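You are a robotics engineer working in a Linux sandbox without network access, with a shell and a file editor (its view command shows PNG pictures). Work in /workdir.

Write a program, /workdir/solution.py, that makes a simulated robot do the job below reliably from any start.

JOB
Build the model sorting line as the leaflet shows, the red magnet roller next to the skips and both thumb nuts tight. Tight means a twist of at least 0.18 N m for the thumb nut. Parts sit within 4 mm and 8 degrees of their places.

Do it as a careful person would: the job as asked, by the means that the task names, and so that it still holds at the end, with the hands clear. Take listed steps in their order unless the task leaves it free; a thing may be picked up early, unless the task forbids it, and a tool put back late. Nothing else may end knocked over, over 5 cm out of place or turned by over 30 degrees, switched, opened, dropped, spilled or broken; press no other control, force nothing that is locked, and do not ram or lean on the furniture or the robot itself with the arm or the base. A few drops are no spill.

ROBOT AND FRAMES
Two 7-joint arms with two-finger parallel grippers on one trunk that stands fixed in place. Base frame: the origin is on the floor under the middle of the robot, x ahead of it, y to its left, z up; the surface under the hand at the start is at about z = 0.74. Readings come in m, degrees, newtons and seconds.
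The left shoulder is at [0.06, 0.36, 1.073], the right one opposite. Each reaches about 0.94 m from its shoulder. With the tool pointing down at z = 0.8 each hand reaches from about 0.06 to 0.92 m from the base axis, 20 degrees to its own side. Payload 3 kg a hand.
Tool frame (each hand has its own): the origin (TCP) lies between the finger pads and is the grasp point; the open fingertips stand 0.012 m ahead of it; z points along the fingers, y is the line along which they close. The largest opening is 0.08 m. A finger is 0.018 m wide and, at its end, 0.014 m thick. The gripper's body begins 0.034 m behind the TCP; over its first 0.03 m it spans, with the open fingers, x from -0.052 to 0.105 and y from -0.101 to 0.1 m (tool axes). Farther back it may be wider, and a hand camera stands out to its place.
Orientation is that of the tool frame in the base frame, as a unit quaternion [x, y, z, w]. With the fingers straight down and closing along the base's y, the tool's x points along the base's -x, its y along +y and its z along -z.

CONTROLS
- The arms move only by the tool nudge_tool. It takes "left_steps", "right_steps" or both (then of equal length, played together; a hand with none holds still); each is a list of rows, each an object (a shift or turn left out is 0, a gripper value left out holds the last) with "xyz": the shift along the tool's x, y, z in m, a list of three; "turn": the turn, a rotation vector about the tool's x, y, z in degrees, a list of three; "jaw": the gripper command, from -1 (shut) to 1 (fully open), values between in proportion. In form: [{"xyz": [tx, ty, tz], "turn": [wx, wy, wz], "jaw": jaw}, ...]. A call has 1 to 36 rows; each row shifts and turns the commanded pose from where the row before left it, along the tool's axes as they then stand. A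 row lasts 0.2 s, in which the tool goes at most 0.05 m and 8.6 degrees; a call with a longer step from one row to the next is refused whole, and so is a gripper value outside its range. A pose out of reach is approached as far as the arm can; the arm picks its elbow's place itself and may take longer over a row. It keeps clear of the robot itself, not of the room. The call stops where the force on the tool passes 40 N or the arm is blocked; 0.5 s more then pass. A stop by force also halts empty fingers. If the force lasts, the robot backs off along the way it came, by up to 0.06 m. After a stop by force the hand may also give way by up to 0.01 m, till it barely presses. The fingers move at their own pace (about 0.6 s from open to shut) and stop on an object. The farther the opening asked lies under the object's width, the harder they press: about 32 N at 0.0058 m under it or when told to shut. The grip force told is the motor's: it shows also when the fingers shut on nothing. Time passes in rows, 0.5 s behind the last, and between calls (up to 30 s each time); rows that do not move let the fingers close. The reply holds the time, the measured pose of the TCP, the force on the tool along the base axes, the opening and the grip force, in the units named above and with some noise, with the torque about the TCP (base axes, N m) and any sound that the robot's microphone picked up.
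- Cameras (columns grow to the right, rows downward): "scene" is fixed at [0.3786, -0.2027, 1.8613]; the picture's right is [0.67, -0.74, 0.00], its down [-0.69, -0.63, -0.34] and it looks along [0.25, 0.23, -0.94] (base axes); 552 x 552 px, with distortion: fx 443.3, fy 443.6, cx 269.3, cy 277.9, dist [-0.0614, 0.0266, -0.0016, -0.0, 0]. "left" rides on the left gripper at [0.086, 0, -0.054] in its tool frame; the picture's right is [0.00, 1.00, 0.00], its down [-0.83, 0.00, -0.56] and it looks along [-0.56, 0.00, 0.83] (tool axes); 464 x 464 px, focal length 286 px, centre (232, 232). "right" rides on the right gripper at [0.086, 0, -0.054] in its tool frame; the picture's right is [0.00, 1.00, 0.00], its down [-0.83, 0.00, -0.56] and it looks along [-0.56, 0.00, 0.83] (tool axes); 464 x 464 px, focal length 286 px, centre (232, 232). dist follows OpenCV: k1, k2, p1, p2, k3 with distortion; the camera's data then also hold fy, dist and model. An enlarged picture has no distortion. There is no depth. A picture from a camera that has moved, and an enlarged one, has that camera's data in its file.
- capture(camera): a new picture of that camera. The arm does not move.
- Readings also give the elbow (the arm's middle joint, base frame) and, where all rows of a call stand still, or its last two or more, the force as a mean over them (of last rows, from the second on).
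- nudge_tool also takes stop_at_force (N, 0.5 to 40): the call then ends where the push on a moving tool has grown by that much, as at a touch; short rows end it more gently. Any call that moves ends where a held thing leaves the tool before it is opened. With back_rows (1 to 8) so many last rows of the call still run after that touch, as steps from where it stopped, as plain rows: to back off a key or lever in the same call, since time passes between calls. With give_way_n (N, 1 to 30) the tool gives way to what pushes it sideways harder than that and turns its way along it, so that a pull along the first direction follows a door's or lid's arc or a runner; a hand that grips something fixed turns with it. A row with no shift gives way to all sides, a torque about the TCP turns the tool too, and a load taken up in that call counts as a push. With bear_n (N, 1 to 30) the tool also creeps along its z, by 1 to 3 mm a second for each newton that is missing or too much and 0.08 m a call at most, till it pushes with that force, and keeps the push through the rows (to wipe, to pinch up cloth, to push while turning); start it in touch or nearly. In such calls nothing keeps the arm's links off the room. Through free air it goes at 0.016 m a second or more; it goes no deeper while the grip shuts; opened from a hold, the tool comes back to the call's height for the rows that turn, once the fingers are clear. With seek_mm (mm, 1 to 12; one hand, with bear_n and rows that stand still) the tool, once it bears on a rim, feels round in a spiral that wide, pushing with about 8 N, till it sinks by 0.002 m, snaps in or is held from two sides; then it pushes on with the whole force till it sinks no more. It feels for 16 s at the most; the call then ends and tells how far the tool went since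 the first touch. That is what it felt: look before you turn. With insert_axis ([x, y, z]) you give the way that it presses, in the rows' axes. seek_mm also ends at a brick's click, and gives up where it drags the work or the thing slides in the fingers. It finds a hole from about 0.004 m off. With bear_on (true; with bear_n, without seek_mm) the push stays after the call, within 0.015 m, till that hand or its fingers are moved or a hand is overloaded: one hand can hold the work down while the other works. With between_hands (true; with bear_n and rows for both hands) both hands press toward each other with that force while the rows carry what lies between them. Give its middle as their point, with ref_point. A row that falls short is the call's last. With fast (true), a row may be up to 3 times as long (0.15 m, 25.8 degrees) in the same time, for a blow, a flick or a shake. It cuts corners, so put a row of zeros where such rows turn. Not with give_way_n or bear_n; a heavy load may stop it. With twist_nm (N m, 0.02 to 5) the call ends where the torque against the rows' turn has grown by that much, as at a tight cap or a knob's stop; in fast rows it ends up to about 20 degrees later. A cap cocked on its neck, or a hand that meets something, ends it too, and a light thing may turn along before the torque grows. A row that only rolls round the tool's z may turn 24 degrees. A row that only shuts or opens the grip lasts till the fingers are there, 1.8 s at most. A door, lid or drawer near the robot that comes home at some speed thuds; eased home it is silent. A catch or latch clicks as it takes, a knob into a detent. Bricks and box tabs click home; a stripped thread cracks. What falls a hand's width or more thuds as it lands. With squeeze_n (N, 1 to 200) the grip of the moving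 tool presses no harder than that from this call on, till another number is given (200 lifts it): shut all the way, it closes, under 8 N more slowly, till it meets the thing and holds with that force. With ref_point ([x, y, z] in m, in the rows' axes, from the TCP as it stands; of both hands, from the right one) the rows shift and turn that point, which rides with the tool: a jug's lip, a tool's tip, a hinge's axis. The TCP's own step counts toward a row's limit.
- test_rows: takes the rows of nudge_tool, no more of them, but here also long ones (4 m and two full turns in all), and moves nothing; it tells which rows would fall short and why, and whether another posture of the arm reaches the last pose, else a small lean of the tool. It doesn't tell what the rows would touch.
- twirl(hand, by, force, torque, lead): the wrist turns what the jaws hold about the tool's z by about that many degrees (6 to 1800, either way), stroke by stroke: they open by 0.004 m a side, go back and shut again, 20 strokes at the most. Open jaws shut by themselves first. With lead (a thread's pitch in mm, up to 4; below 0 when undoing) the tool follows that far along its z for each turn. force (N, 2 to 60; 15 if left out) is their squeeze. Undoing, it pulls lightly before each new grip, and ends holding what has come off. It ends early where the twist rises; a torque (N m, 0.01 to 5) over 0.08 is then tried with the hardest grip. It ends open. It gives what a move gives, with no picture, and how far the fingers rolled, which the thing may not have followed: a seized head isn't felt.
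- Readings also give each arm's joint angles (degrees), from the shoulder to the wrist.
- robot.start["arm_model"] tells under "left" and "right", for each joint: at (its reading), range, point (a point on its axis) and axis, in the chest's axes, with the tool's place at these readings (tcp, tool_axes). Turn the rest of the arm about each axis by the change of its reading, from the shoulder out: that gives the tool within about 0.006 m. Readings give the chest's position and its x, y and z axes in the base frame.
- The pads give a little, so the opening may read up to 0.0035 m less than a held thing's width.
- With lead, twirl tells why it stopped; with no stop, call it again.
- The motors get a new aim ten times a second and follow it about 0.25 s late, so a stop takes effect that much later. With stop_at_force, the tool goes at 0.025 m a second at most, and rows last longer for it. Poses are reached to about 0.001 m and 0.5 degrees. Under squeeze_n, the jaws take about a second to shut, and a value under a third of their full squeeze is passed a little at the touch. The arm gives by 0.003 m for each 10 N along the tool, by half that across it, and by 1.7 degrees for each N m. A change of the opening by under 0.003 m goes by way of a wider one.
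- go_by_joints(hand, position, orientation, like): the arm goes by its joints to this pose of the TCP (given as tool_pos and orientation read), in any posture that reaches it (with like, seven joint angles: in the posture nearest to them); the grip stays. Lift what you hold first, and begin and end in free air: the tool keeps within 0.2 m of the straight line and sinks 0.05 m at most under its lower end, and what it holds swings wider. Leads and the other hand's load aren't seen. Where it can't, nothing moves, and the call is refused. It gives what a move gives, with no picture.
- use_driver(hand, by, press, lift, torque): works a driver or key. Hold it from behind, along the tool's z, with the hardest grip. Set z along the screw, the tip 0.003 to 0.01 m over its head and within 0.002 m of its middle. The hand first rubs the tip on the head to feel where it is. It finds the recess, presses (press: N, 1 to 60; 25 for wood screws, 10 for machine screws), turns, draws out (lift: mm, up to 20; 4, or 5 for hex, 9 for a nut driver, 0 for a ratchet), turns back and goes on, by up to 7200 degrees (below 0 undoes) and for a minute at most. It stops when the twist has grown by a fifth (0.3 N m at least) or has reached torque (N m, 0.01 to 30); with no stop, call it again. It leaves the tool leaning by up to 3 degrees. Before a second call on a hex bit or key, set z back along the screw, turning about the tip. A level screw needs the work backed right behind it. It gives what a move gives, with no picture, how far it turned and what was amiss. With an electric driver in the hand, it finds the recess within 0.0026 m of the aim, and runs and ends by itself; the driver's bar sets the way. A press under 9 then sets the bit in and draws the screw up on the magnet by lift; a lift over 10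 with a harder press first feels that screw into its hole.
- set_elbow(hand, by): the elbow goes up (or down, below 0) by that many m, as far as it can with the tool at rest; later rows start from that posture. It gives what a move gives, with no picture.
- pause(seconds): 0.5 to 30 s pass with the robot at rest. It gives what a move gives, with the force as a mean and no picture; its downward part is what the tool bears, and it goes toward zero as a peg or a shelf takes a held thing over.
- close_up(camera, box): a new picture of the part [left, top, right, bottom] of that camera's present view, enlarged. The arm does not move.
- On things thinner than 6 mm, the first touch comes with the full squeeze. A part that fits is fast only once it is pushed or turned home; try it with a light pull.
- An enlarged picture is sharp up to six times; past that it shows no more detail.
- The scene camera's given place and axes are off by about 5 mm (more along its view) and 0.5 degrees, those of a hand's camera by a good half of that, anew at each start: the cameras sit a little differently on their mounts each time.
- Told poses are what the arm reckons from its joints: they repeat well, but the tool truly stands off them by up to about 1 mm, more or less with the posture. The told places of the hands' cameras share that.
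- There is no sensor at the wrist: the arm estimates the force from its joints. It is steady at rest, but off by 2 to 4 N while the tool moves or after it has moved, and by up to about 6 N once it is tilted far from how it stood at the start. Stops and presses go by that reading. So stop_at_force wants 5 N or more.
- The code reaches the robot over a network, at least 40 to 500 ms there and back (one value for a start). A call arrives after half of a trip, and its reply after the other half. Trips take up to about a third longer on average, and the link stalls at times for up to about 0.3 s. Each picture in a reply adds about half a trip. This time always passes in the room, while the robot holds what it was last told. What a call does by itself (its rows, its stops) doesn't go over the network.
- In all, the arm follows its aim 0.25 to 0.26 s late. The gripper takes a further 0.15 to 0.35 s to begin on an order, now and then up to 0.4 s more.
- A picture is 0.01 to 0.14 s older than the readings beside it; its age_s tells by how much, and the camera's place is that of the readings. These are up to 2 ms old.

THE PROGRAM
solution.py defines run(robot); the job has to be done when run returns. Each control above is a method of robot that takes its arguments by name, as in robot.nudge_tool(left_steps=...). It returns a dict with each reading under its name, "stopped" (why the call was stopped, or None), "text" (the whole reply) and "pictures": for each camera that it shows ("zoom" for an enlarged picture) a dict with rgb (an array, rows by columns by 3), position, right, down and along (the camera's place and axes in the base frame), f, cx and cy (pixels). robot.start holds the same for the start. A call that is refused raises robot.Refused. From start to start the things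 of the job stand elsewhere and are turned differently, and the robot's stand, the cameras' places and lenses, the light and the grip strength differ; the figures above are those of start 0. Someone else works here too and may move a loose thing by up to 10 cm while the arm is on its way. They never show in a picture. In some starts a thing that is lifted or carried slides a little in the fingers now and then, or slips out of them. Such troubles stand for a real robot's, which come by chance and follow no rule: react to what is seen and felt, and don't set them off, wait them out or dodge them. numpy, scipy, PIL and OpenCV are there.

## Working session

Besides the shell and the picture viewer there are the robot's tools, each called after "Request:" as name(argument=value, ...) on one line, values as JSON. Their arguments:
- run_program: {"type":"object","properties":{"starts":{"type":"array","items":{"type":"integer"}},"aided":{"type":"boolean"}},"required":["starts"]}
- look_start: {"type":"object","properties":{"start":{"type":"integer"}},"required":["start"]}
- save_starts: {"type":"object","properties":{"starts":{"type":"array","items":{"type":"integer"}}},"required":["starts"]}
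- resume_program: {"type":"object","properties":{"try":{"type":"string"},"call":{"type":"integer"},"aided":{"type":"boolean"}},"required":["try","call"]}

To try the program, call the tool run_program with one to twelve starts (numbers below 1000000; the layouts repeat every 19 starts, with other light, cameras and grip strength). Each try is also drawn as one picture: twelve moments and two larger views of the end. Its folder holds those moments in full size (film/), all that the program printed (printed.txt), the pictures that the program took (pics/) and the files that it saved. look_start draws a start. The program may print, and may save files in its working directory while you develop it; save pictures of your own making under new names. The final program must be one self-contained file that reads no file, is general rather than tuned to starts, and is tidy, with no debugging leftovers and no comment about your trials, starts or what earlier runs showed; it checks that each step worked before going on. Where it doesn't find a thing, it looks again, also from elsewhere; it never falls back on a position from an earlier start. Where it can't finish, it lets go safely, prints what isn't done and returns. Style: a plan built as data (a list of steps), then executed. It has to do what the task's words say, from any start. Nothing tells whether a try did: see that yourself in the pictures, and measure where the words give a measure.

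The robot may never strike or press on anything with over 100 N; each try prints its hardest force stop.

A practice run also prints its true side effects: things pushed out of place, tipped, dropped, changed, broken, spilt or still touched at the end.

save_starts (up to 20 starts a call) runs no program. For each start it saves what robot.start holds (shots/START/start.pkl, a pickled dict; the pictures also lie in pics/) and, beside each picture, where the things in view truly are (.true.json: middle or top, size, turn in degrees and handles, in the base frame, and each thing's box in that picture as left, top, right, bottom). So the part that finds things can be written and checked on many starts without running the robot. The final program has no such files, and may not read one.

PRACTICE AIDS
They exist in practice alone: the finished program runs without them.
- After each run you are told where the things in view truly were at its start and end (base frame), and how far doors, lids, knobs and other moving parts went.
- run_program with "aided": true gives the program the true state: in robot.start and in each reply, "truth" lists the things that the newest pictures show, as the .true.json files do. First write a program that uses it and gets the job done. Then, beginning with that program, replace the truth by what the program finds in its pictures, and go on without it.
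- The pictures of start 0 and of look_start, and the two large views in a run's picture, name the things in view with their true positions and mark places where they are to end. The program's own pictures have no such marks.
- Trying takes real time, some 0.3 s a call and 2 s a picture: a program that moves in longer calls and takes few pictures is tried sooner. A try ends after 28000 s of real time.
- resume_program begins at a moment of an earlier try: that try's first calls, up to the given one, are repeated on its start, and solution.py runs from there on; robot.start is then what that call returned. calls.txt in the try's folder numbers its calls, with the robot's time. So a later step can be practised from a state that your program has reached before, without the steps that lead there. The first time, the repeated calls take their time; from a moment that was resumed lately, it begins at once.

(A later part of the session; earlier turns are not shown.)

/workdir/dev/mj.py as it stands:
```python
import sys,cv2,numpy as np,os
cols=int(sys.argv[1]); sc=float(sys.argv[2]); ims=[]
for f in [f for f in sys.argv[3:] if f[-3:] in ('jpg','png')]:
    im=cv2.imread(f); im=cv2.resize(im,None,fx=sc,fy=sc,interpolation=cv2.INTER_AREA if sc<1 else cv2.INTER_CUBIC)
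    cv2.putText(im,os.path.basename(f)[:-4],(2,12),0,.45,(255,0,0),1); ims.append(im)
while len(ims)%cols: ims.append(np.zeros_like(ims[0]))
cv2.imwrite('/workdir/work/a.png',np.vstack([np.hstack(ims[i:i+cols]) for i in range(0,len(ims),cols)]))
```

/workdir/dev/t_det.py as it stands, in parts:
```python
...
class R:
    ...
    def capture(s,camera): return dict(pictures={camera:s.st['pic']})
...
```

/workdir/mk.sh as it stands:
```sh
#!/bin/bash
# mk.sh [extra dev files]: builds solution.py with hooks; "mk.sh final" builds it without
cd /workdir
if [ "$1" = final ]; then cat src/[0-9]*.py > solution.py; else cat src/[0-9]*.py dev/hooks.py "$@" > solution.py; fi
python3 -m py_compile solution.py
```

```bash
cd /workdir && sed -n 1850,2048p solution.py; sed -n 196,256p runs/044_start257/calls.txt | tr '\n' ';'; grep -n "def way_out" -A8 solution.py; grep -n "def best_handover\|def best_hand\|def hand" -A45 solution.py | sed -n 1,75p; cat dev/r_x.py | head -40
```

```text
    def put_down(self, arm, upright=False):
        """Sets the held part down where there is room, as nearly upright as it can be; says whether it did."""
        kind, ((_, place),) = arm.held.kind, arm.load()
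        stance = spare_stance(self.bench, arm, arm.held, [Z] if upright else [*kind.rests, place[2, :3]], margin=1)
        if stance:
            self.travel(arm, lifted(stance.tool, 20))
            arm.glide([lifted(stance.tool, -8)], step=3, stop_at_force=6)
            self.release(arm, stance.opening)
        return stance is not None

    def lower_here(self, arm):
        """Sets the held part on whatever is under it."""
        arm.glide([pose(Z * (self.level - arm.tool[2, 3])) @ arm.tool], step=5, stop_at_force=6)
        self.release(arm, arm.opening + 8 * MM)

    def release(self, arm, opening):
        kind, ((_, place),) = arm.held.kind, arm.load()
        self.bench.loose.append(Thing(kind, place, doubted=True))
        arm.let_go(opening)

    def hand_over(self, giver, seat):
        """Passes the held part to the other hand, so that it can go into the seat; says whether it did."""
        bench, taker, kind = self.bench, self.other(giver), giver.held.kind
        plan = best_handover(bench, giver, giver.held, taker, grasps_for(bench, taker, kind, seat))
        if plan:
            self.travel(giver, plan.place @ giver.held.grasp.tool)
            giver.measure_held(giver.look(), [])
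            (shape, place), = giver.load()
            self.go(taker, way_out(place @ plan.grasp.tool)[1], plan.taker_opening)
            close = taker.close_up(taker.look(), moved(place, shape.corners))
            giving = gripper(giver.tool, giver.opening)
            fit = fit_shape(shape, place, [close], firmness(2, 1, pose(shape.centre)), giving)
            place = fit.place if fit.support > WELL_SEEN else place
            taker.grip(place @ plan.grasp.tool, plan.taker_opening, plan.grasp.width)
            taker.held, self.patience = Held(kind, plan.grasp), len(self.setbacks) + 3
            giver.let_go(plan.giver_opening)
        return plan is not None

    # -- setting in -----------------------------------------------------------

    def seating(self, arm, step, swing=180):
        """The stance that seats the held part. Where there is none, the part has to be gripped anew."""
        (kind, grasp), seat = arm.held, self.bench.base @ step.seat
        stance = None if grasp.makeshift else Site(self.bench, kind, seat, margin=1).stance(arm, grasp, swing=swing)
        if stance is None:
            if not self.put_down(arm, upright=True) and not self.hand_over(arm, seat):
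                self.put_down(arm)
            raise Setback(f"the {kind.name} could not go in as it was held")
        return stance

    def aim(self, arm, step):
        """Brings the part over its holder, measures both in one view, and returns the stance that seats it."""
        bench, astray = self.bench, "the base was not where it had been"
        self.travel(arm, lifted(self.seating(arm, step).tool, step.depth + 22))
        view = arm.look()
        arm.measure_held(view, bench.in_sight())
        holder = moved(bench.base @ lifted(step.seat, step.depth), step.kind.shape.corners * (1, 1, 0))
        if not bench.refit_base([view, arm.close_up(view, holder)], arm.load()) and astray not in self.setbacks:
            self.find_base(self.other(arm))
            raise Setback(astray)
        return self.seating(arm, step, swing=20)

    def lower(self, arm, step, stance):
        """Lowers the part into its holder, feeling for the way in where it is blocked."""
        def above_seat():
            (shape, place), = arm.load()
            return (moved(place, shape.centre) - moved(seat, shape.centre))[2] / MM

        def target(height):
            """The seating pose at a height, shifted so that the part's foot is right in spite of the wrist's lag."""
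            lag = (arm.tool[:3, :3] - stance.tool[:3, :3]) @ moved(inverse(stance.tool), seat[:3, 3])
            return pose(-lag * (1, 1, 0) / 2) @ lifted(stance.tool, height)

        seat = self.bench.base @ step.seat
        arm.move([lifted(stance.tool, step.depth + 9)], step=10)
        arm.move([target(step.depth + 3)], within=1, step=3)
        for height, pace in [(step.depth - 7, 2), (6, 5)] * (step.depth > 15) + [(-1.5, 2)]:
            if above_seat() < height + 1:
                continue
            blocked = arm.glide([target(height)], step=pace, stop_at_force=8)
            for search in ({}, {"seek_mm": 3}, {}):
                if blocked and above_seat() > max(height, 0) + 2.2:
                    arm.press(8, **search)
            if above_seat() > max(height, 0) + 2.2:
                arm.glide([lifted(arm.tool, step.depth + 12 - above_seat())], step=5)
                raise Setback(f"the {step.kind.name} does not go in")

    def confirm(self, arm, step, thing):
        """Checks by eye, from a second side if need be, that the part stays in its seat with the hand clear."""
        def seated():
            fit = bench.sight(arm.look(), kind, starts, thing)
            thing.place, thing.doubted = fit.place, fit.support < WELL_SEEN
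            return bench.adopt(kind, step.seat)

        bench, kind, place = self.bench, step.kind, thing.place
        starts = [kind.nearest_twin(place, bench.base @ step.seat), place, lifted(place, 4)]
        if not (seated() or self.face(arm, thing.middle, 0.22, 0, 0) and seated()):
            raise Setback(f"the {kind.name} is not seen {step.where}")

    # -- the plan's actions ---------------------------------------------------

    def fit(self, step):
        bench, arm = self.bench, self.holder()
        if arm and (arm.held.kind is not step.kind or len(self.setbacks) >= self.patience):
            self.put_down(arm)
        if self.holder() is None:
            self.take_stock(step.kind)
            if bench.adopt(step.kind, step.seat):
                return
            self.take(self.choose(step))
        arm = self.holder()
        stance = self.aim(arm, step)
        self.lower(arm, step, stance)
        self.release(arm, stance.opening)
        self.confirm(arm, step, bench.loose[-1])

    def tighten(self, step):
        """Runs a nut down its stud, and checks that it ends on the bridge and bears the twist."""
        def height():
            seat = bench.base @ step.seat
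            starts = [lifted(seat, mm) @ turn(Z, yaw) for mm in (0, THREAD / 2, THREAD) for yaw in (0, 15)]
            fit = bench.without(nut).sight(arm.look(), NUT, starts)
            if fit.support < WELL_SEEN:
                raise Setback(f"the {NUT.name} is not seen {step.where}")
            return float(np.clip((fit.place[2, 3] - seat[2, 3]) / MM, 0, THREAD))

        def grip_at(mm):
            tools = lifted(bench.base @ step.seat, mm) @ NUT.twins @ grasp.tool
            return min(tools, key=lambda tool: abs(arm.posture(tool)[1]))

        bench, arm = self.bench, self.arms[len(self.setbacks) // 2 % 2]
        grasp = min(NUT.grasps, key=lambda grasp: grasp.cost)
        opening = grasp.width + 11 * MM
        nut = min(bench.built, key=lambda part: gap(part.seat, step.seat)[0])
        self.travel(arm, way_out(grip_at(THREAD))[1], opening)
        bench.refit_base([arm.look()])
        above = height()
        arm.grip(grip_at(above), opening, grasp.width)
        try:
            arm.nudge([{"turn": [0, 0, 15]}] * 4 + [{}], bear_n=4, twist_nm=TIGHT)  # catches the thread
            arm.screw(above + 1.5, PITCH, TIGHT)
            tight = arm.screw(0.5, PITCH, CHECKED)
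        finally:
            arm.let_go(opening)
        if height() > 2 or not tight:
            raise Setback(f"the {NUT.name} {step.where} is not tight")
        nut.seat = step.seat

    # -- running the plan -----------------------------------------------------

    def work(self):
        """Does the steps in turn, trying again after a setback."""
        while self.todo:
            step = self.todo[0]
            try:
                getattr(self, step.action)(step)
                self.todo, self.setbacks, self.tried = self.todo[1:], [], []
            except Setback as setback:
                print(f"Setback: {setback}")
                self.setbacks.append(str(setback))
                self.note_losses(step)
                if len(self.setbacks) >= TRIES:
                    raise Impasse(setback) from setback

    def note_losses(self, step):
        """Expects a part that left the fingers on the ground below, or in its seat if it was right over that."""
        bench = self.bench
        bench.upset = True
        for arm in self.arms:
            if arm.lost:
                (kind, place), arm.lost = arm.lost, None
                expected = kind.nearest_twin(place, bench.base @ step.seat)
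                if kind is not step.kind or np.linalg.norm((expected - place)[:2, 3]) > 4 * MM:
                    below = bench.floor_under(moved(place, kind.shape.centre))
                    expected = kind.resting(pose(rotation=place[:3, :3]), below)
                bench.loose.append(Thing(kind, expected, doubted=True))

    def finish(self):
        """Puts down what is still held, and takes the hands away."""
        for arm in sorted(self.arms, key=lambda arm: arm.held is None):
            for way in (self.put_down, self.put_down, self.lower_here):
                with contextlib.suppress(Setback):
                    if arm.held:
                        way(arm)
            with contextlib.suppress(Setback):
                self.park(arm)


def run(robot):
    job = Job(robot)
    try:
        job.get_bearings()
        job.work()
    except (Impasse, Setback) as reason:
        print(f"Stopped: {reason}")
    finally:
        job.finish()
    for step in job.todo:
        print(f"Not done: {step.action} the {step.kind.name} {step.where}")
196 333.7 s close_up;197 335.0 s nudge_tool;198 337.7 s nudge_tool;199 338.7 s nudge_tool;200 340.6 s nudge_tool;201 342.0 s nudge_tool;202 344.0 s nudge_tool;203 344.1 s capture;204 344.5 s close_up;205 348.3 s nudge_tool;206 348.4 s capture;207 348.8 s close_up;208 349.6 s close_up;209 351.0 s nudge_tool;210 352.4 s nudge_tool;211 354.8 s nudge_tool;212 356.6 s nudge_tool;213 358.1 s nudge_tool;214 359.3 s nudge_tool;215 359.4 s capture;216 359.8 s close_up;217 364.9 s nudge_tool;218 365.0 s capture;219 366.7 s close_up;220 367.8 s close_up;221 375.7 s nudge_tool;222 375.8 s capture;223 377.5 s close_up;224 378.9 s nudge_tool;225 381.6 s nudge_tool;226 382.7 s nudge_tool;227 384.5 s nudge_tool;228 386.4 s nudge_tool;229 388.4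 s nudge_tool;230 388.5 s capture;231 388.9 s close_up;232 394.9 s nudge_tool;233 395.0 s capture;234 395.4 s close_up;235 401.2 s nudge_tool;236 401.3 s capture;237 401.7 s close_up;238 402.9 s nudge_tool;239 405.6 s nudge_tool;240 406.7 s nudge_tool;241 407.7 s nudge_tool;242 409.0 s nudge_tool;243 410.4 s nudge_tool;244 415.6 s nudge_tool;245 416.6 s nudge_tool;246 417.6 s nudge_tool;247 417.7 s capture;248 418.0 s close_up;249 423.7 s nudge_tool;250 423.8 s capture;251 424.2 s close_up;252 425.3 s nudge_tool;253 428.0 s nudge_tool;254 429.0 s nudge_tool;255 430.0 s nudge_tool;256 431.0 s nudge_tool;810:def way_out(tool):
811-    """The poses by which the open hand leaves a part: back along its fingers, then up."""
812-    back = tool @ shift(z=-22)
813-    return [back, lifted(back, 48)]
814-
815-
816-class Arm:
817-    def __init__(self, robot, name):
818-        self.robot, self.name = robot, name
1513:def best_handover(bench, giver, held, taker, grasps):
1514-    """How the other hand can take a held part over with one of the grasps, the hands meeting in a V; or None."""
1515-    (kind, first), options = held, []
1516-    for (grasp, cost), twin in itertools.product(grasps, kind.twins):
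1517-        second = grasp._replace(tool=twin @ grasp.tool)
1518-        one, other = first.tool[:3, 2], second.tool[:3, 2]
1519-        spread = angle_between(one, other)
1520-        if 70 < spread < 150:
1521-            up, left = -unit(one + other), unit(one - other) * taker.side
1522-            between = pose((first.tool[:3, 3] + second.tool[:3, 3]) / 2, np.c_[np.cross(left, up), left, up])
1523-            place = pose(moved(bench.base, MEETING * MM)) @ inverse(between)
1524-            strain = giver.strain(place @ first.tool) + taker.strain(place @ second.tool)
1525-            if strain < np.inf:
1526-                options.append((cost + strain + abs(spread - 100) / 40, place, second))
1527-    best, limit = None, np.inf
1528-    for cost, place, second in sorted(options, key=lambda option: option[0]):
1529-        hands = [gripper(place @ grasp.tool, grasp.width) for grasp in (first, second)]
1530-        if cost < limit and Obstacles(hands[0]).clearance(hands[1], 4 * MM) >= 4 * MM:
1531-            rooms = [Site(bench.under(hand), kind, place, margin=8).tightness(place @ grasp.tool, grasp.width)
1532-                     for hand, grasp in zip(hands[::-1], (first, second))]
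1533-            if cost + rooms[0][0] + rooms[1][0] < limit:
1534-                best, limit = Handover(place, second, rooms[0][1], rooms[1][1]), cost + rooms[0][0] + rooms[1][0] - 0.3
1535-    return best
1536-
1537-
1538-def roundabout(arms, bench, things, seat, tried):
1539-    """A move after which a part can be put down upright, or else be handed over, or at least be turned; or None."""
1540-    for thing in things:
1541-        cleared, kind = bench.without(thing), thing.kind
1542-        moves = ways_to_take(arms, bench, thing, tried)
1543-        takers = {arm: (other, grasps_for(bench, other, kind, seat)) for arm, other in (arms, arms[::-1]) if moves}
1544-        sequels = (lambda arm, held: spare_stance(cleared, arm, held, [Z], margin=3),
1545-                   lambda arm, held: best_handover(cleared, arm, held, *takers[arm]),
1546-                   lambda arm, held: spare_stance(cleared, arm, held, kind.rests, margin=3))
1547-        for sequel, move in itertools.product(sequels, moves):
1548-            if sequel(move.arm, Held(kind, move.grasp)):
1549-                return move
1550-    return None
1551-
1552-
1553-def hindrances(plan, near, limit):
1554-    """As few of the near parts as have to be gone for a plan to cost less than the limit; none if nothing helps."""
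1555-    def helps(gone):
1556-        move = gone and plan(*gone)
1557-        return move and move.cost < limit
1558-
--
1870:    def hand_over(self, giver, seat):
1871-        """Passes the held part to the other hand, so that it can go into the seat; says whether it did."""
1872-        bench, taker, kind = self.bench, self.other(giver), giver.held.kind
1873-        plan = best_handover(bench, giver, giver.held, taker, grasps_for(bench, taker, kind, seat))
1874-        if plan:
1875-            self.travel(giver, plan.place @ giver.held.grasp.tool)
1876-            giver.measure_held(giver.look(), [])
1877-            (shape, place), = giver.load()
1878-            self.go(taker, way_out(place @ plan.grasp.tool)[1], plan.taker_opening)
1879-            close = taker.close_up(taker.look(), moved(place, shape.corners))
1880-            giving = gripper(giver.tool, giver.opening)
1881-            fit = fit_shape(shape, place, [close], firmness(2, 1, pose(shape.centre)), giving)
1882-            place = fit.place if fit.support > WELL_SEEN else place
1883-            taker.grip(place @ plan.grasp.tool, plan.taker_opening, plan.grasp.width)
1884-            taker.held, self.patience = Held(kind, plan.grasp), len(self.setbacks) + 3
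1885-            giver.let_go(plan.giver_opening)
1886-        return plan is not None
1887-
1888-    # -- setting in -----------------------------------------------------------
1889-
1890-    def seating(self, arm, step, swing=180):
1891-        """The stance that seats the held part. Where there is none, the part has to be gripped anew."""
1892-        (kind, grasp), seat = arm.held, self.bench.base @ step.seat
1893-        stance = None if grasp.makeshift else Site(self.bench, kind, seat, margin=1).stance(arm, grasp, swing=swing)
1894-        if stance is None:
1895-            if not self.put_down(arm, upright=True) and not self.hand_over(arm, seat):
1896-                self.put_down(arm)
1897-            raise Setback(f"the {kind.name} could not go in as it was held")
def dev_run(robot):
    s = robot.start
    print(list(s.keys()))
    def show(tag, r):
        print(tag, {k: r[k] for k in r if k.endswith(('joint angles', 'elbow', 'tool_pos', 'orientation'))}, r.get('stopped'))
        print('   ', ' | '.join(l for l in r.get('text', '').splitlines() if not l.startswith(('left_', 'right_', 'chest', 'time_s')))[:500])
    show('start', s)
    def tool(r, n): return pose(r[f'{n}_tool_pos'], Rotation.from_quat(r[f'{n}_orientation']).as_matrix())
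    r = robot.pause(seconds=0.5); show('pause', r)
    print(s['arm_model'] if 'arm_model' in s else None)
    t = tool(r, 'left')
    goal = lifted(t, 60)
    row = to_twist(inverse(t) @ goal)
    r = robot.nudge_tool(left_steps=[{'xyz': (row[:3] / 3).tolist()}] * 3 + [{}]); show('up', r)
    t = tool(r, 'left')
    for by in (0.3,):
        r = robot.set_elbow(hand='left', by=by); show('elbow', r)
    t = tool(r, 'left')
    try:
        r = robot.go_by_joints(hand='left', position=list(r['left_tool_pos']), orientation=list(r['left_orientation']), like=[-10.6, -15.9, 2.7, 142.0, 1.0, 53.8, -8.5]); show('joints', r)
    except robot.Refused as e: print('refused', e)
```

```bash
cd /workdir && cat runs/044_start275/pics/$(ls runs/044_start275/pics | grep json | tail -1) | head -c 600; cat > dev/r_ho.py <<'EOF'
def dev_run(robot):
    s = robot.start
    def show(tag, r):
        print(tag, {k: r[k] for k in r if k.endswith(('wrist_force', 'tool_pos', 'opening'))}, r.get('stopped'))
    show('start', s); print({k: s[k] for k in s if k.endswith('orientation')})
    print([l for l in s['text'].splitlines() if not l.startswith(('left_', 'right_', 'chest', 'time_s'))])
    def pics(tag):
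        for n in ('left', 'right'):
            p = robot.capture(camera=n)['pictures'][n]; cv2.imwrite(f'ho_{tag}_{n}.png', np.asarray(p['rgb'])[:, :, ::-1])
    show('pause', robot.pause(seconds=0.5)); pics('a')
    for i in range(6):
        r = robot.nudge_tool(left_steps=[{'xyz': [0, 0, 0.0029]}, {}, {}, {}], stop_at_force=20); show(i, r)
        if r['stopped']: break
    pics('b')
EOF
./mk.sh dev/r_ho.py
```

```text
{"position": [0.557, -0.0193, 1.0002], "right": [-0.8928, 0.4505, 0.0053], "down": [0.3749, 0.7365, 0.5629], "along": [0.2497, 0.5046, -0.8265], "f": 1580.5, "cx": 265.1, "cy": 254.1, "age_s": 0.019}
```

Request:
resume_program(try="044_start257", call=240)

```text
start 257: the program ran to its end; ended at 417 s after 11 calls; force stops 0; side effects: line skip0 is still touched; picture: runs/045_start257/film.png
truly, at the start (base frame, m): side frame middle [0.722, 0.325, 0.779], turned -90.0 degrees; pillar middle [0.765, -0.26, 0.79], turned -90.0 degrees; green skip middle [0.741, -0.082, 0.768], turned -74.0 degrees; side frame middle [0.778, 0.325, 0.779], turned -90.0 degrees; pillar middle [0.765, -0.32, 0.79], turned -90.0 degrees; yellow skip middle [0.667, -0.251, 0.768], turned 95.0 degrees; roller middle [0.625, 0.404, 0.762], turned -90.0 degrees; roller middle [0.625, 0.324, 0.762], turned -90.0 degrees; roller middle [0.625, 0.284, 0.762], turned -90.0 degrees; roller middle [0.625, 0.244, 0.762], turned -90.0 degrees; magnet roller middle [0.625, 0.364, 0.762], turned -90.0 degrees; feed chute middle [0.453, -0.234, 0.764], turned 178.0 degrees; camera bridge middle [0.533, -0.324, 0.763], turned 68.0 degrees; thumb nut middle [0.645, -0.199, 0.756], turned 178.0 degrees; thumb nut middle [0.6, -0.255, 0.756],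 turned -90.0 degrees; sorting line base middle [0.6, 0.033, 0.809], turned -90.0 degrees
truly, at the end (base frame, m): side frame middle [0.635, 0.038, 0.782], turned -90.0 degrees; pillar middle [0.765, -0.26, 0.79], turned -90.0 degrees; green skip middle [0.467, 0.031, 0.908], turned -89.0 degrees; side frame middle [0.567, 0.038, 0.782], turned 90.0 degrees; pillar middle [0.765, -0.32, 0.79], turned -90.0 degrees; yellow skip middle [0.634, -0.094, 0.774], turned 90.0 degrees; roller middle [0.601, 0.003, 0.802], turned -90.0 degrees; roller middle [0.6, 0.038, 0.802], turned -90.0 degrees; roller middle [0.6, 0.111, 0.802], turned -90.0 degrees; roller middle [0.601, 0.074, 0.802], turned -90.0 degrees; magnet roller middle [0.6, -0.033, 0.802], turned -90.0 degrees; feed chute middle [0.453, -0.234, 0.764], turned 178.0 degrees; camera bridge middle [0.533, -0.324, 0.763], turned 68.0 degrees; thumb nut middle [0.645, -0.199, 0.756], turned 178.0 degrees; thumb nut middle [0.6, -0.255, 0.756], turned -90.0 degrees; sorting line base middle [0.6, 0.031, 0.809], turned -90.0 degrees
start {'left_tool_pos': [0.4386, 0.0609, 0.9384], 'left_wrist_force': [2.7, 3.5, 6.0], 'left_opening': 0.0146, 'right_tool_pos': [0.4644, 0.0173, 0.9216], 'right_wrist_force': [-0.3, -1.3, -4.6], 'right_opening': 0.0535} None
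{'left_orientation': [0.655, 0.661, -0.254, 0.262], 'right_orientation': [0.662, -0.657, -0.255, -0.257]}
["left joints allow a turn about the tool's z of: [80.0, -240.0]"]
pause {'left_tool_pos': [0.4385, 0.061, 0.9385], 'left_wrist_force': [2.3, 3.9, 6.2], 'left_opening': 0.0146, 'right_tool_pos': [0.4644, 0.0174, 0.9217], 'right_wrist_force': [0.0, -1.3, -4.4], 'right_opening': 0.0535} None
0 {'left_tool_pos': [0.4391, 0.0596, 0.9373], 'left_wrist_force': [2.2, 8.0, 9.2], 'left_opening': 0.0143, 'right_tool_pos': [0.465, 0.0161, 0.921], 'right_wrist_force': [1.0, -4.0, -7.3], 'right_opening': 0.0535} None
1 {'left_tool_pos': [0.4397, 0.0584, 0.9363], 'left_wrist_force': [2.4, 11.0, 10.1], 'left_opening': 0.0143, 'right_tool_pos': [0.4651, 0.0151, 0.9199], 'right_wrist_force': [1.1, -7.3, -9.9], 'right_opening': 0.0535} None
2 {'left_tool_pos': [0.4397, 0.0575, 0.9351], 'left_wrist_force': [-1.2, 14.1, 11.1], 'left_opening': 0.0143, 'right_tool_pos': [0.4653, 0.0141, 0.9191], 'right_wrist_force': [0.7, -9.6, -12.0], 'right_opening': 0.0535} None
3 {'left_tool_pos': [0.4405, 0.056, 0.9343], 'left_wrist_force': [0.0, 14.7, 16.1], 'left_opening': 0.014, 'right_tool_pos': [0.4659, 0.0128, 0.9184], 'right_wrist_force': [1.2, -12.8, -15.2], 'right_opening': 0.0535} None
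4 {'left_tool_pos': [0.4406, 0.055, 0.9331], 'left_wrist_force': [1.1, 17.0, 20.4], 'left_opening': 0.014, 'right_tool_pos': [0.4659, 0.0116, 0.9171], 'right_wrist_force': [1.7, -16.6, -19.4], 'right_opening': 0.0535} None
5 {'left_tool_pos': [0.4406, 0.0541, 0.9319], 'left_wrist_force': [-0.7, 19.3, 23.0], 'left_opening': 0.014, 'right_tool_pos': [0.4665, 0.0108, 0.9167], 'right_wrist_force': [2.6, -18.5, -21.2], 'right_opening': 0.0535} None
```

```bash
cd /workdir && cp work/final_044.py solution.py && D=runs/045_start257 && python3 dev/mj.py 3 1.1 $D/ho_a_left.png $D/ho_a_right.png $D/ho_b_left.png $D/ho_b_right.png runs/044_start257/pics/275_left.png runs/044_start257/pics/272_right.png; grep -n "^SKIP\|def skip\|SKIP" solution.py | head; sed -n 395,475p solution.py; grep -n "def gripper" -A22 solution.py; grep -n "class Site" -A75 solution.py
```

```text
292:SLOT_X, SLOT_Y, SKIP_X, SKIP_Y, CHUTE_Y, STUD_X, STUD_Y = 34, 7, 33, -125, 129, 56, 25
298:            **{(side * SKIP_X, SKIP_Y): (28, 23) for side in SIDES}}
429:def skip(name, paint):
452:YELLOW_SKIP, GREEN_SKIP = skip("yellow skip", "yellow"), skip("green skip", "green")
1056:KIT = {FRAME: 2, ROLLER: 4, MAGNET_ROLLER: 1, YELLOW_SKIP: 1, GREEN_SKIP: 1, CHUTE: 1, PILLAR: 2, BRIDGE: 1, NUT: 2}
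1620:    Step(4, "fit", YELLOW_SKIP, "in the far pocket", shift(SKIP_X, SKIP_Y, -RECESS), RECESS),
1621:    Step(4, "fit", GREEN_SKIP, "in the near pocket", shift(-SKIP_X, SKIP_Y, -RECESS), RECESS),
        twins = aim @ self.twins
        aim = twins[np.einsum("kij,ij->k", twins[:, :3, :3], place[:3, :3]).argmax()]
        if self.spindle is not None:
            aim = aim @ from_twist(np.r_[0, 0, 0, self.spindle * (to_twist(inverse(aim) @ place)[3:] @ self.spindle)])
        return aim

    def off_seat(self, place, seat):
        """How far (m) and by how many degrees a pose is from a seat; a nut may be turned in any way about its stud."""
        seat = self.nearest_twin(place, seat)
        angle = angle_between(place[:3, 2], seat[:3, 2]) if self is NUT else gap(place, seat)[1]
        return np.linalg.norm(moved(place, self.shape.centre) - moved(seat, self.shape.centre)), angle


def frame_shape():
    cuts = [-90] + [k * NOTCH_PITCH + side * 3.75 for k in range(-2, 3) for side in (-1, 1)] + [90]
    teeth = []
    for a, b in zip(cuts[::2], cuts[1::2]):
        tops = [(y - np.sign(y - (a + b) / 2) * 1.9 * (abs(y) < 90), FRAME_TOP) for y in (a, b)]
        outline = tops + [(y, z) for y in (a, b) for z in (NOTCH_FLOOR - 1, FRAME_TOP - 2.5)]
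        teeth.append(extruded(outline, 0, (-3.85, 3.85), "blue"))
    steps = [(a * (0.7, 1, 1), b * (0.7, 1, 1), *normals) for tooth in teeth for a, b, *normals in tooth.edges
             if a[0] != b[0] and a[2] > (FRAME_TOP - 3) * MM and abs(a[1]) < 85 * MM]
    return Shape([box((-3.85, 3.85), (-90, 90), (0, NOTCH_FLOOR), "blue")] + teeth, steps=steps, spacing=1 * MM)


def roller(name, paint):
    drum = lathed([(9.1, -28), (10, -27.1), (10, 27.1), (9.1, 28)], 0, paint=paint)
    axles = [lathed([(2.8, side * 28), (2.8, side * 41)], 0, paint="steel", sides=16) for side in SIDES]
    grasps = (pinches([(x, 0, 3.5) for x in (0, 6, -6)], Y, 20, pitches=(0, 12))
              + makeshifts([(x, 0, 5) for x in (0, 20, -20)], Y, 20, pitches=(0, 25, 38))
              + makeshifts([(0, y, 16) for y in (0, 4)], X, 56, pitches=(0,)))
    return Kind(name, Shape([drum] + axles), [a @ b for a in turns(X, 36) for b in turns(Z, 2)], [Z], grasps, X)


def skip(name, paint):
    levels = ((25.2, 20.4, 2.6, 0), (26.75, 21.9, 4.2, 1.6), (27.1, 22, 4.2, 39.3), (26.4, 21.3, 3.5, 40))
    hull = Solid([(*(point + np.sign(point.round(6)) * (a - radius, b - radius)), z) for a, b, radius, z in levels
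                  for point in moved(turn(Z, 9), np.c_[circle(radius, sides=20), np.zeros(20)])[:, :2]], paint)
    walls = ([box((side * 24.2, side * 27), (-22, 22), (0, 40)) for side in SIDES]
             + [box((-27, 27), (side * 19.3, side * 22), (0, 40)) for side in SIDES]
             + [box((-27, 27), (-22, 22), (0, 3))])
    grasps = (pinches([(0, 0, 36)], Y, 44) + pinches([(0, 0, 36)], X, 54)
              + pinches([(0, 20.65, 37)], Y, 2.7, cost=0.3, pitches=(0, 12, 25))
              + pinches([(25.6, 0, 37)], X, 2.8, cost=0.3, pitches=(0, 12, 25))
              + makeshifts([(0, 0, 4)], Y, 44, Z) + makeshifts([(0, 0, 4)], X, 54, Z)
              + makeshifts([(22, 0, 12)], Y, 44, -X) + makeshifts([(0, 17, 12)], X, 54, -Y))
    return Kind(name, Shape([hull], [(rectangle((-24.2, 24.2), (-19.3, 19.3)), 40, 1)], walls),
                turns(Z, 2), [Z, X, Y, -Z], grasps, aliases=[turn(Z, 90)])


BASE_PLATE = Kind("base", BASE, turns(Z, 1), [Z], [])
FRAME = Kind("side frame", frame_shape(), turns(Z, 2), [Z, X],
             [grasp for y in (18, 45, 54, 64) for grasp in pinches([(0, y, 48)], X, 8, cost=y / 200, pitches=(0, 12))]
             + makeshifts([(9.9, y, 28) for y in (-54, -18, 18, 54)], Z, FRAME_TOP, -X, pitches=(0,))
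             + makeshifts([(11.3, y, 28) for y in (-54, 54)], Z, FRAME_TOP, -X, pitches=(0, 12, 25)),
             aliases=[shift(y=side * NOTCH_PITCH) for side in SIDES])
ROLLER, MAGNET_ROLLER = roller("black roller", "black"), roller("red magnet roller", "red")
YELLOW_SKIP, GREEN_SKIP = skip("yellow skip", "yellow"), skip("green skip", "green")
CHUTE = Kind(
    "feed chute",
    Shape([box((-14.9, 14.9), (-14.9, 14.9), (0, 62.5), "orange", 1),
           extruded([(25.8, 62.3), (25.8, 86), (-29.7, 63.8), (-29.7, 62.3)], 0, (-22, 22), "orange")]
          + [extruded([(25.8, 62.3), (25.8, 98.7), (-29.7, 77), (-29.7, 62.3)], 0, (side * 22, side * 25), "orange")
             for side in SIDES]),
    turns(Z, 1), [Z, (1, 0, 0.16), (-1, 0, 0.16), (0, -1, 0.17), (0, 1, 0.24), (0, 0.39, -1)],
    pinches([(0, 2, 79), (0, 12, 82)], X, 50) + pinches([(side * 23, -2, 74) for side in SIDES], Y, 55.5, cost=1.5)
    + [grasp for closing in (X, Y)
       for height, pitches in ((14, range(0, 140, 15)), (30, (60, 75, 90, 105)), (45, (60, 75, 90)))
       for grasp in makeshifts([(0, 0, height)], closing, 29.8, Z, pitches=pitches)],
    aliases=turns(Z, 4)[1:])
PILLAR = Kind(
    "pillar",
    Shape([lathed([(10, 0), (10, PILLAR_TOP)], paint="white")],
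          [(circle(3.5, sides=16), PILLAR_TOP, 1), (circle(3.5, sides=16), 0, -1)]),
    [a @ b for a in turns(Z, 24) for b in turns(X, 2, (0, 0, PILLAR_TOP / 2))], [Z, Y],
    pinches([(0, 0, 81)], X, 20) + pinches([(0, 3, 81)], X, 20, cost=0.5, pitches=(38, 47))
    + makeshifts([(0, 4, 12), (0, 4, 35), (0, 7, 5)], X, 20, -Y, pitches=(0, 25, 45)), Z)
BRIDGE = Kind(
    "camera bridge",
    Shape([box((-70, 70), (-12.9, 12.9), (0, BRIDGE_TOP), "teal"),
           box((-17, 17), (-12, 12), (BRIDGE_TOP, 26), "black", 3),
287:def gripper(tool, opening):
288-    return [(HAND, tool), *fingers(tool, opening)]
289-
290-
291-# The base's own frame lies in the middle of its top, with y toward the chute's end.
292-SLOT_X, SLOT_Y, SKIP_X, SKIP_Y, CHUTE_Y, STUD_X, STUD_Y = 34, 7, 33, -125, 129, 56, 25
293-RECESS, STUD_TOP, BOARD_TOP, TABLE_TOP = 10, 107.7, -15, -23
294-NOTCH_PITCH, NOTCH_FLOOR, FRAME_TOP, PILLAR_TOP, BRIDGE_TOP = 36, 45, 56, 85, 8
295-SIDES = (1, -1)
296-
297-RECESSES = {(0, CHUTE_Y): (15.55, 15.55), **{(side * SLOT_X, SLOT_Y): (4.5, 90.6) for side in SIDES},
298-            **{(side * SKIP_X, SKIP_Y): (28, 23) for side in SIDES}}
299-
300-
301-@functools.cache
302-def base_shape(filled=()):
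303-    """The base, without the rims of the recesses that are filled, and with the side frames that stand in it."""
304-    plate = box((-72, 72), (-155, 155), (BOARD_TOP, 0), "slate")
305-    profile = [(3, 0), (3, STUD_TOP - 1.5), (1.7, STUD_TOP)]
306-    studs = [lathed(profile, centre=(side * STUD_X, STUD_Y), paint="steel", sides=24) for side in SIDES]
307-    rims = [(rectangle((-a, a), (-b, b)) + centre, 0, 1) for centre, (a, b) in RECESSES.items() if centre not in filled]
308-    seats = [shift(x, y, -RECESS) for x, y in filled if y == SLOT_Y]
309-    frames = [Solid(moved(seat, solid.corners) / MM, solid.paint) for seat in seats for solid in FRAME.shape.solids]
1350:class Site:
1351-    """A part's pose among its surroundings, where it is to be taken (with a lean, if need be) or left.
1352-
1353-    The margin is the least room (mm) for the hand; the fingers need a fifth of it.
1354-    """
1355-
1356-    def __init__(self, bench, kind, place, thing=None, margin=3.0):
1357-        self.kind, self.place, self.thing, self.taking = kind, place, thing, thing is not None
1358-        self.margin, self.snags = margin * MM, bench.snags if self.taking else []
1359-        self.ground, self.others = Obstacles(bench.ground()), Obstacles(bench.standing(thing))
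1360-        self.part = Obstacles([(kind.shape, place)])
1361-        self.foot = moved(place, kind.shape.corners)[:, 2].min()
1362-
1363-    def stance(self, arm, grasp, limit=np.inf, swing=180):
1364-        """The cheapest stance that is within reach, clear of everything and costs less than the limit, or None.
1365-
1366-        Swing is how far (degrees) the hand may turn from how it now stands.
1367-        """
1368-        best, places = None, self.place @ self.kind.twins
1369-        tools = places @ grasp.tool
1370-        tilts = np.degrees(np.arccos(np.clip(-tools[:, 2, 2], -1, 1)))
1371-        turning = np.degrees(np.arccos(np.clip(tools[:, :3, 0] @ arm.tool[:3, 0], -1, 1)))
1372-        snagged = sum((np.linalg.norm(tools[:, :3, 3] - snag[:3, 3], axis=1) < 13 * MM)
1373-                      & (abs(tools[:, :3, 1] @ snag[:3, 1]) > 0.9) for snag in self.snags)
1374-        costs = tilts / 45 + turning / 900 + np.where(snagged < 2, 2 * snagged, np.inf)
1375-        for index in np.argsort(costs):
1376-            if costs[index] >= limit:
1377-                break
1378-            if tilts[index] > STEEPEST or turning[index] > swing or tools[index, 1, 3] * arm.side < -ACROSS:
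1379-                continue
1380-            closing, spot = tools[index, :3, 1], tools[index, :3, 3]
1381-            outward = np.cross(closing * (closing @ (spot - arm.shoulder)), Z)
1382-            for lean in (0, 3, 6, 9, 13) if self.taking else (0,):
1383-                tool = turned_about(tools[index], turn(outward, lean), np.r_[spot[:2], self.foot])
1384-                strain = arm.strain(tool)
1385-                if costs[index] + lean / 8 + strain < limit:
1386-                    tightness, opening = self.tightness(tool, grasp.width)
1387-                    cost = costs[index] + lean / 8 + strain + tightness
1388-                    if cost < limit:
1389-                        limit, best = cost, Stance(cost, tool, opening, places[index])
1390-                if strain < 0.3:
1391-                    break
1392-        return best
1393-
1394-    def tightness(self, tool, width):
1395-        """A cost for how little room the gripper has, and the opening that leaves the most."""
1396-        back, high = way_out(tool)
1397-        poses = [tool, tool @ shift(z=-10), back, lifted(back, 22), high]
1398-        hands = [(HAND, at) for at in poses]
1399-        hand_room = 10 * MM
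1400-        for obstacles in (self.ground, self.part, self.others):
1401-            hand_room = obstacles.clearance(hands, hand_room) if hand_room > self.margin else 0
1402-        if hand_room <= self.margin or self.ground.clearance(fingers(tool, width), self.margin) < self.margin / 3:
1403-            return np.inf, None
1404-        best, best_room = None, self.margin / 5
1405-        for extra in (20, 14, 10, 7, 5, 3, 2) if self.taking else (12, 8, 5, 3, 2):
1406-            opening = min(width + extra * MM, WIDEST)
1407-            pair = [finger for at in poses for finger in fingers(at, opening)]
1408-            room = self.part.clearance(pair, self.others.clearance(pair, 6 * MM))
1409-            if room > best_room:
1410-                best, best_room = opening, room
1411-            if room > 5.5 * MM:
1412-                break
1413-        if best is None:
1414-            return np.inf, None
1415-        return 2.5 * ramp(hand_room, 10 * MM, 0) ** 2 + 1.5 * ramp(best_room, 4 * MM, 0), best
1416-
1417-
1418-class Move(NamedTuple):
1419-    arm: Arm
1420-    thing: Thing
1421-    grasp: Grasp
1422-    cost: float
1423-
1424-
1425-def grasp_cost(grasp, tried):
```

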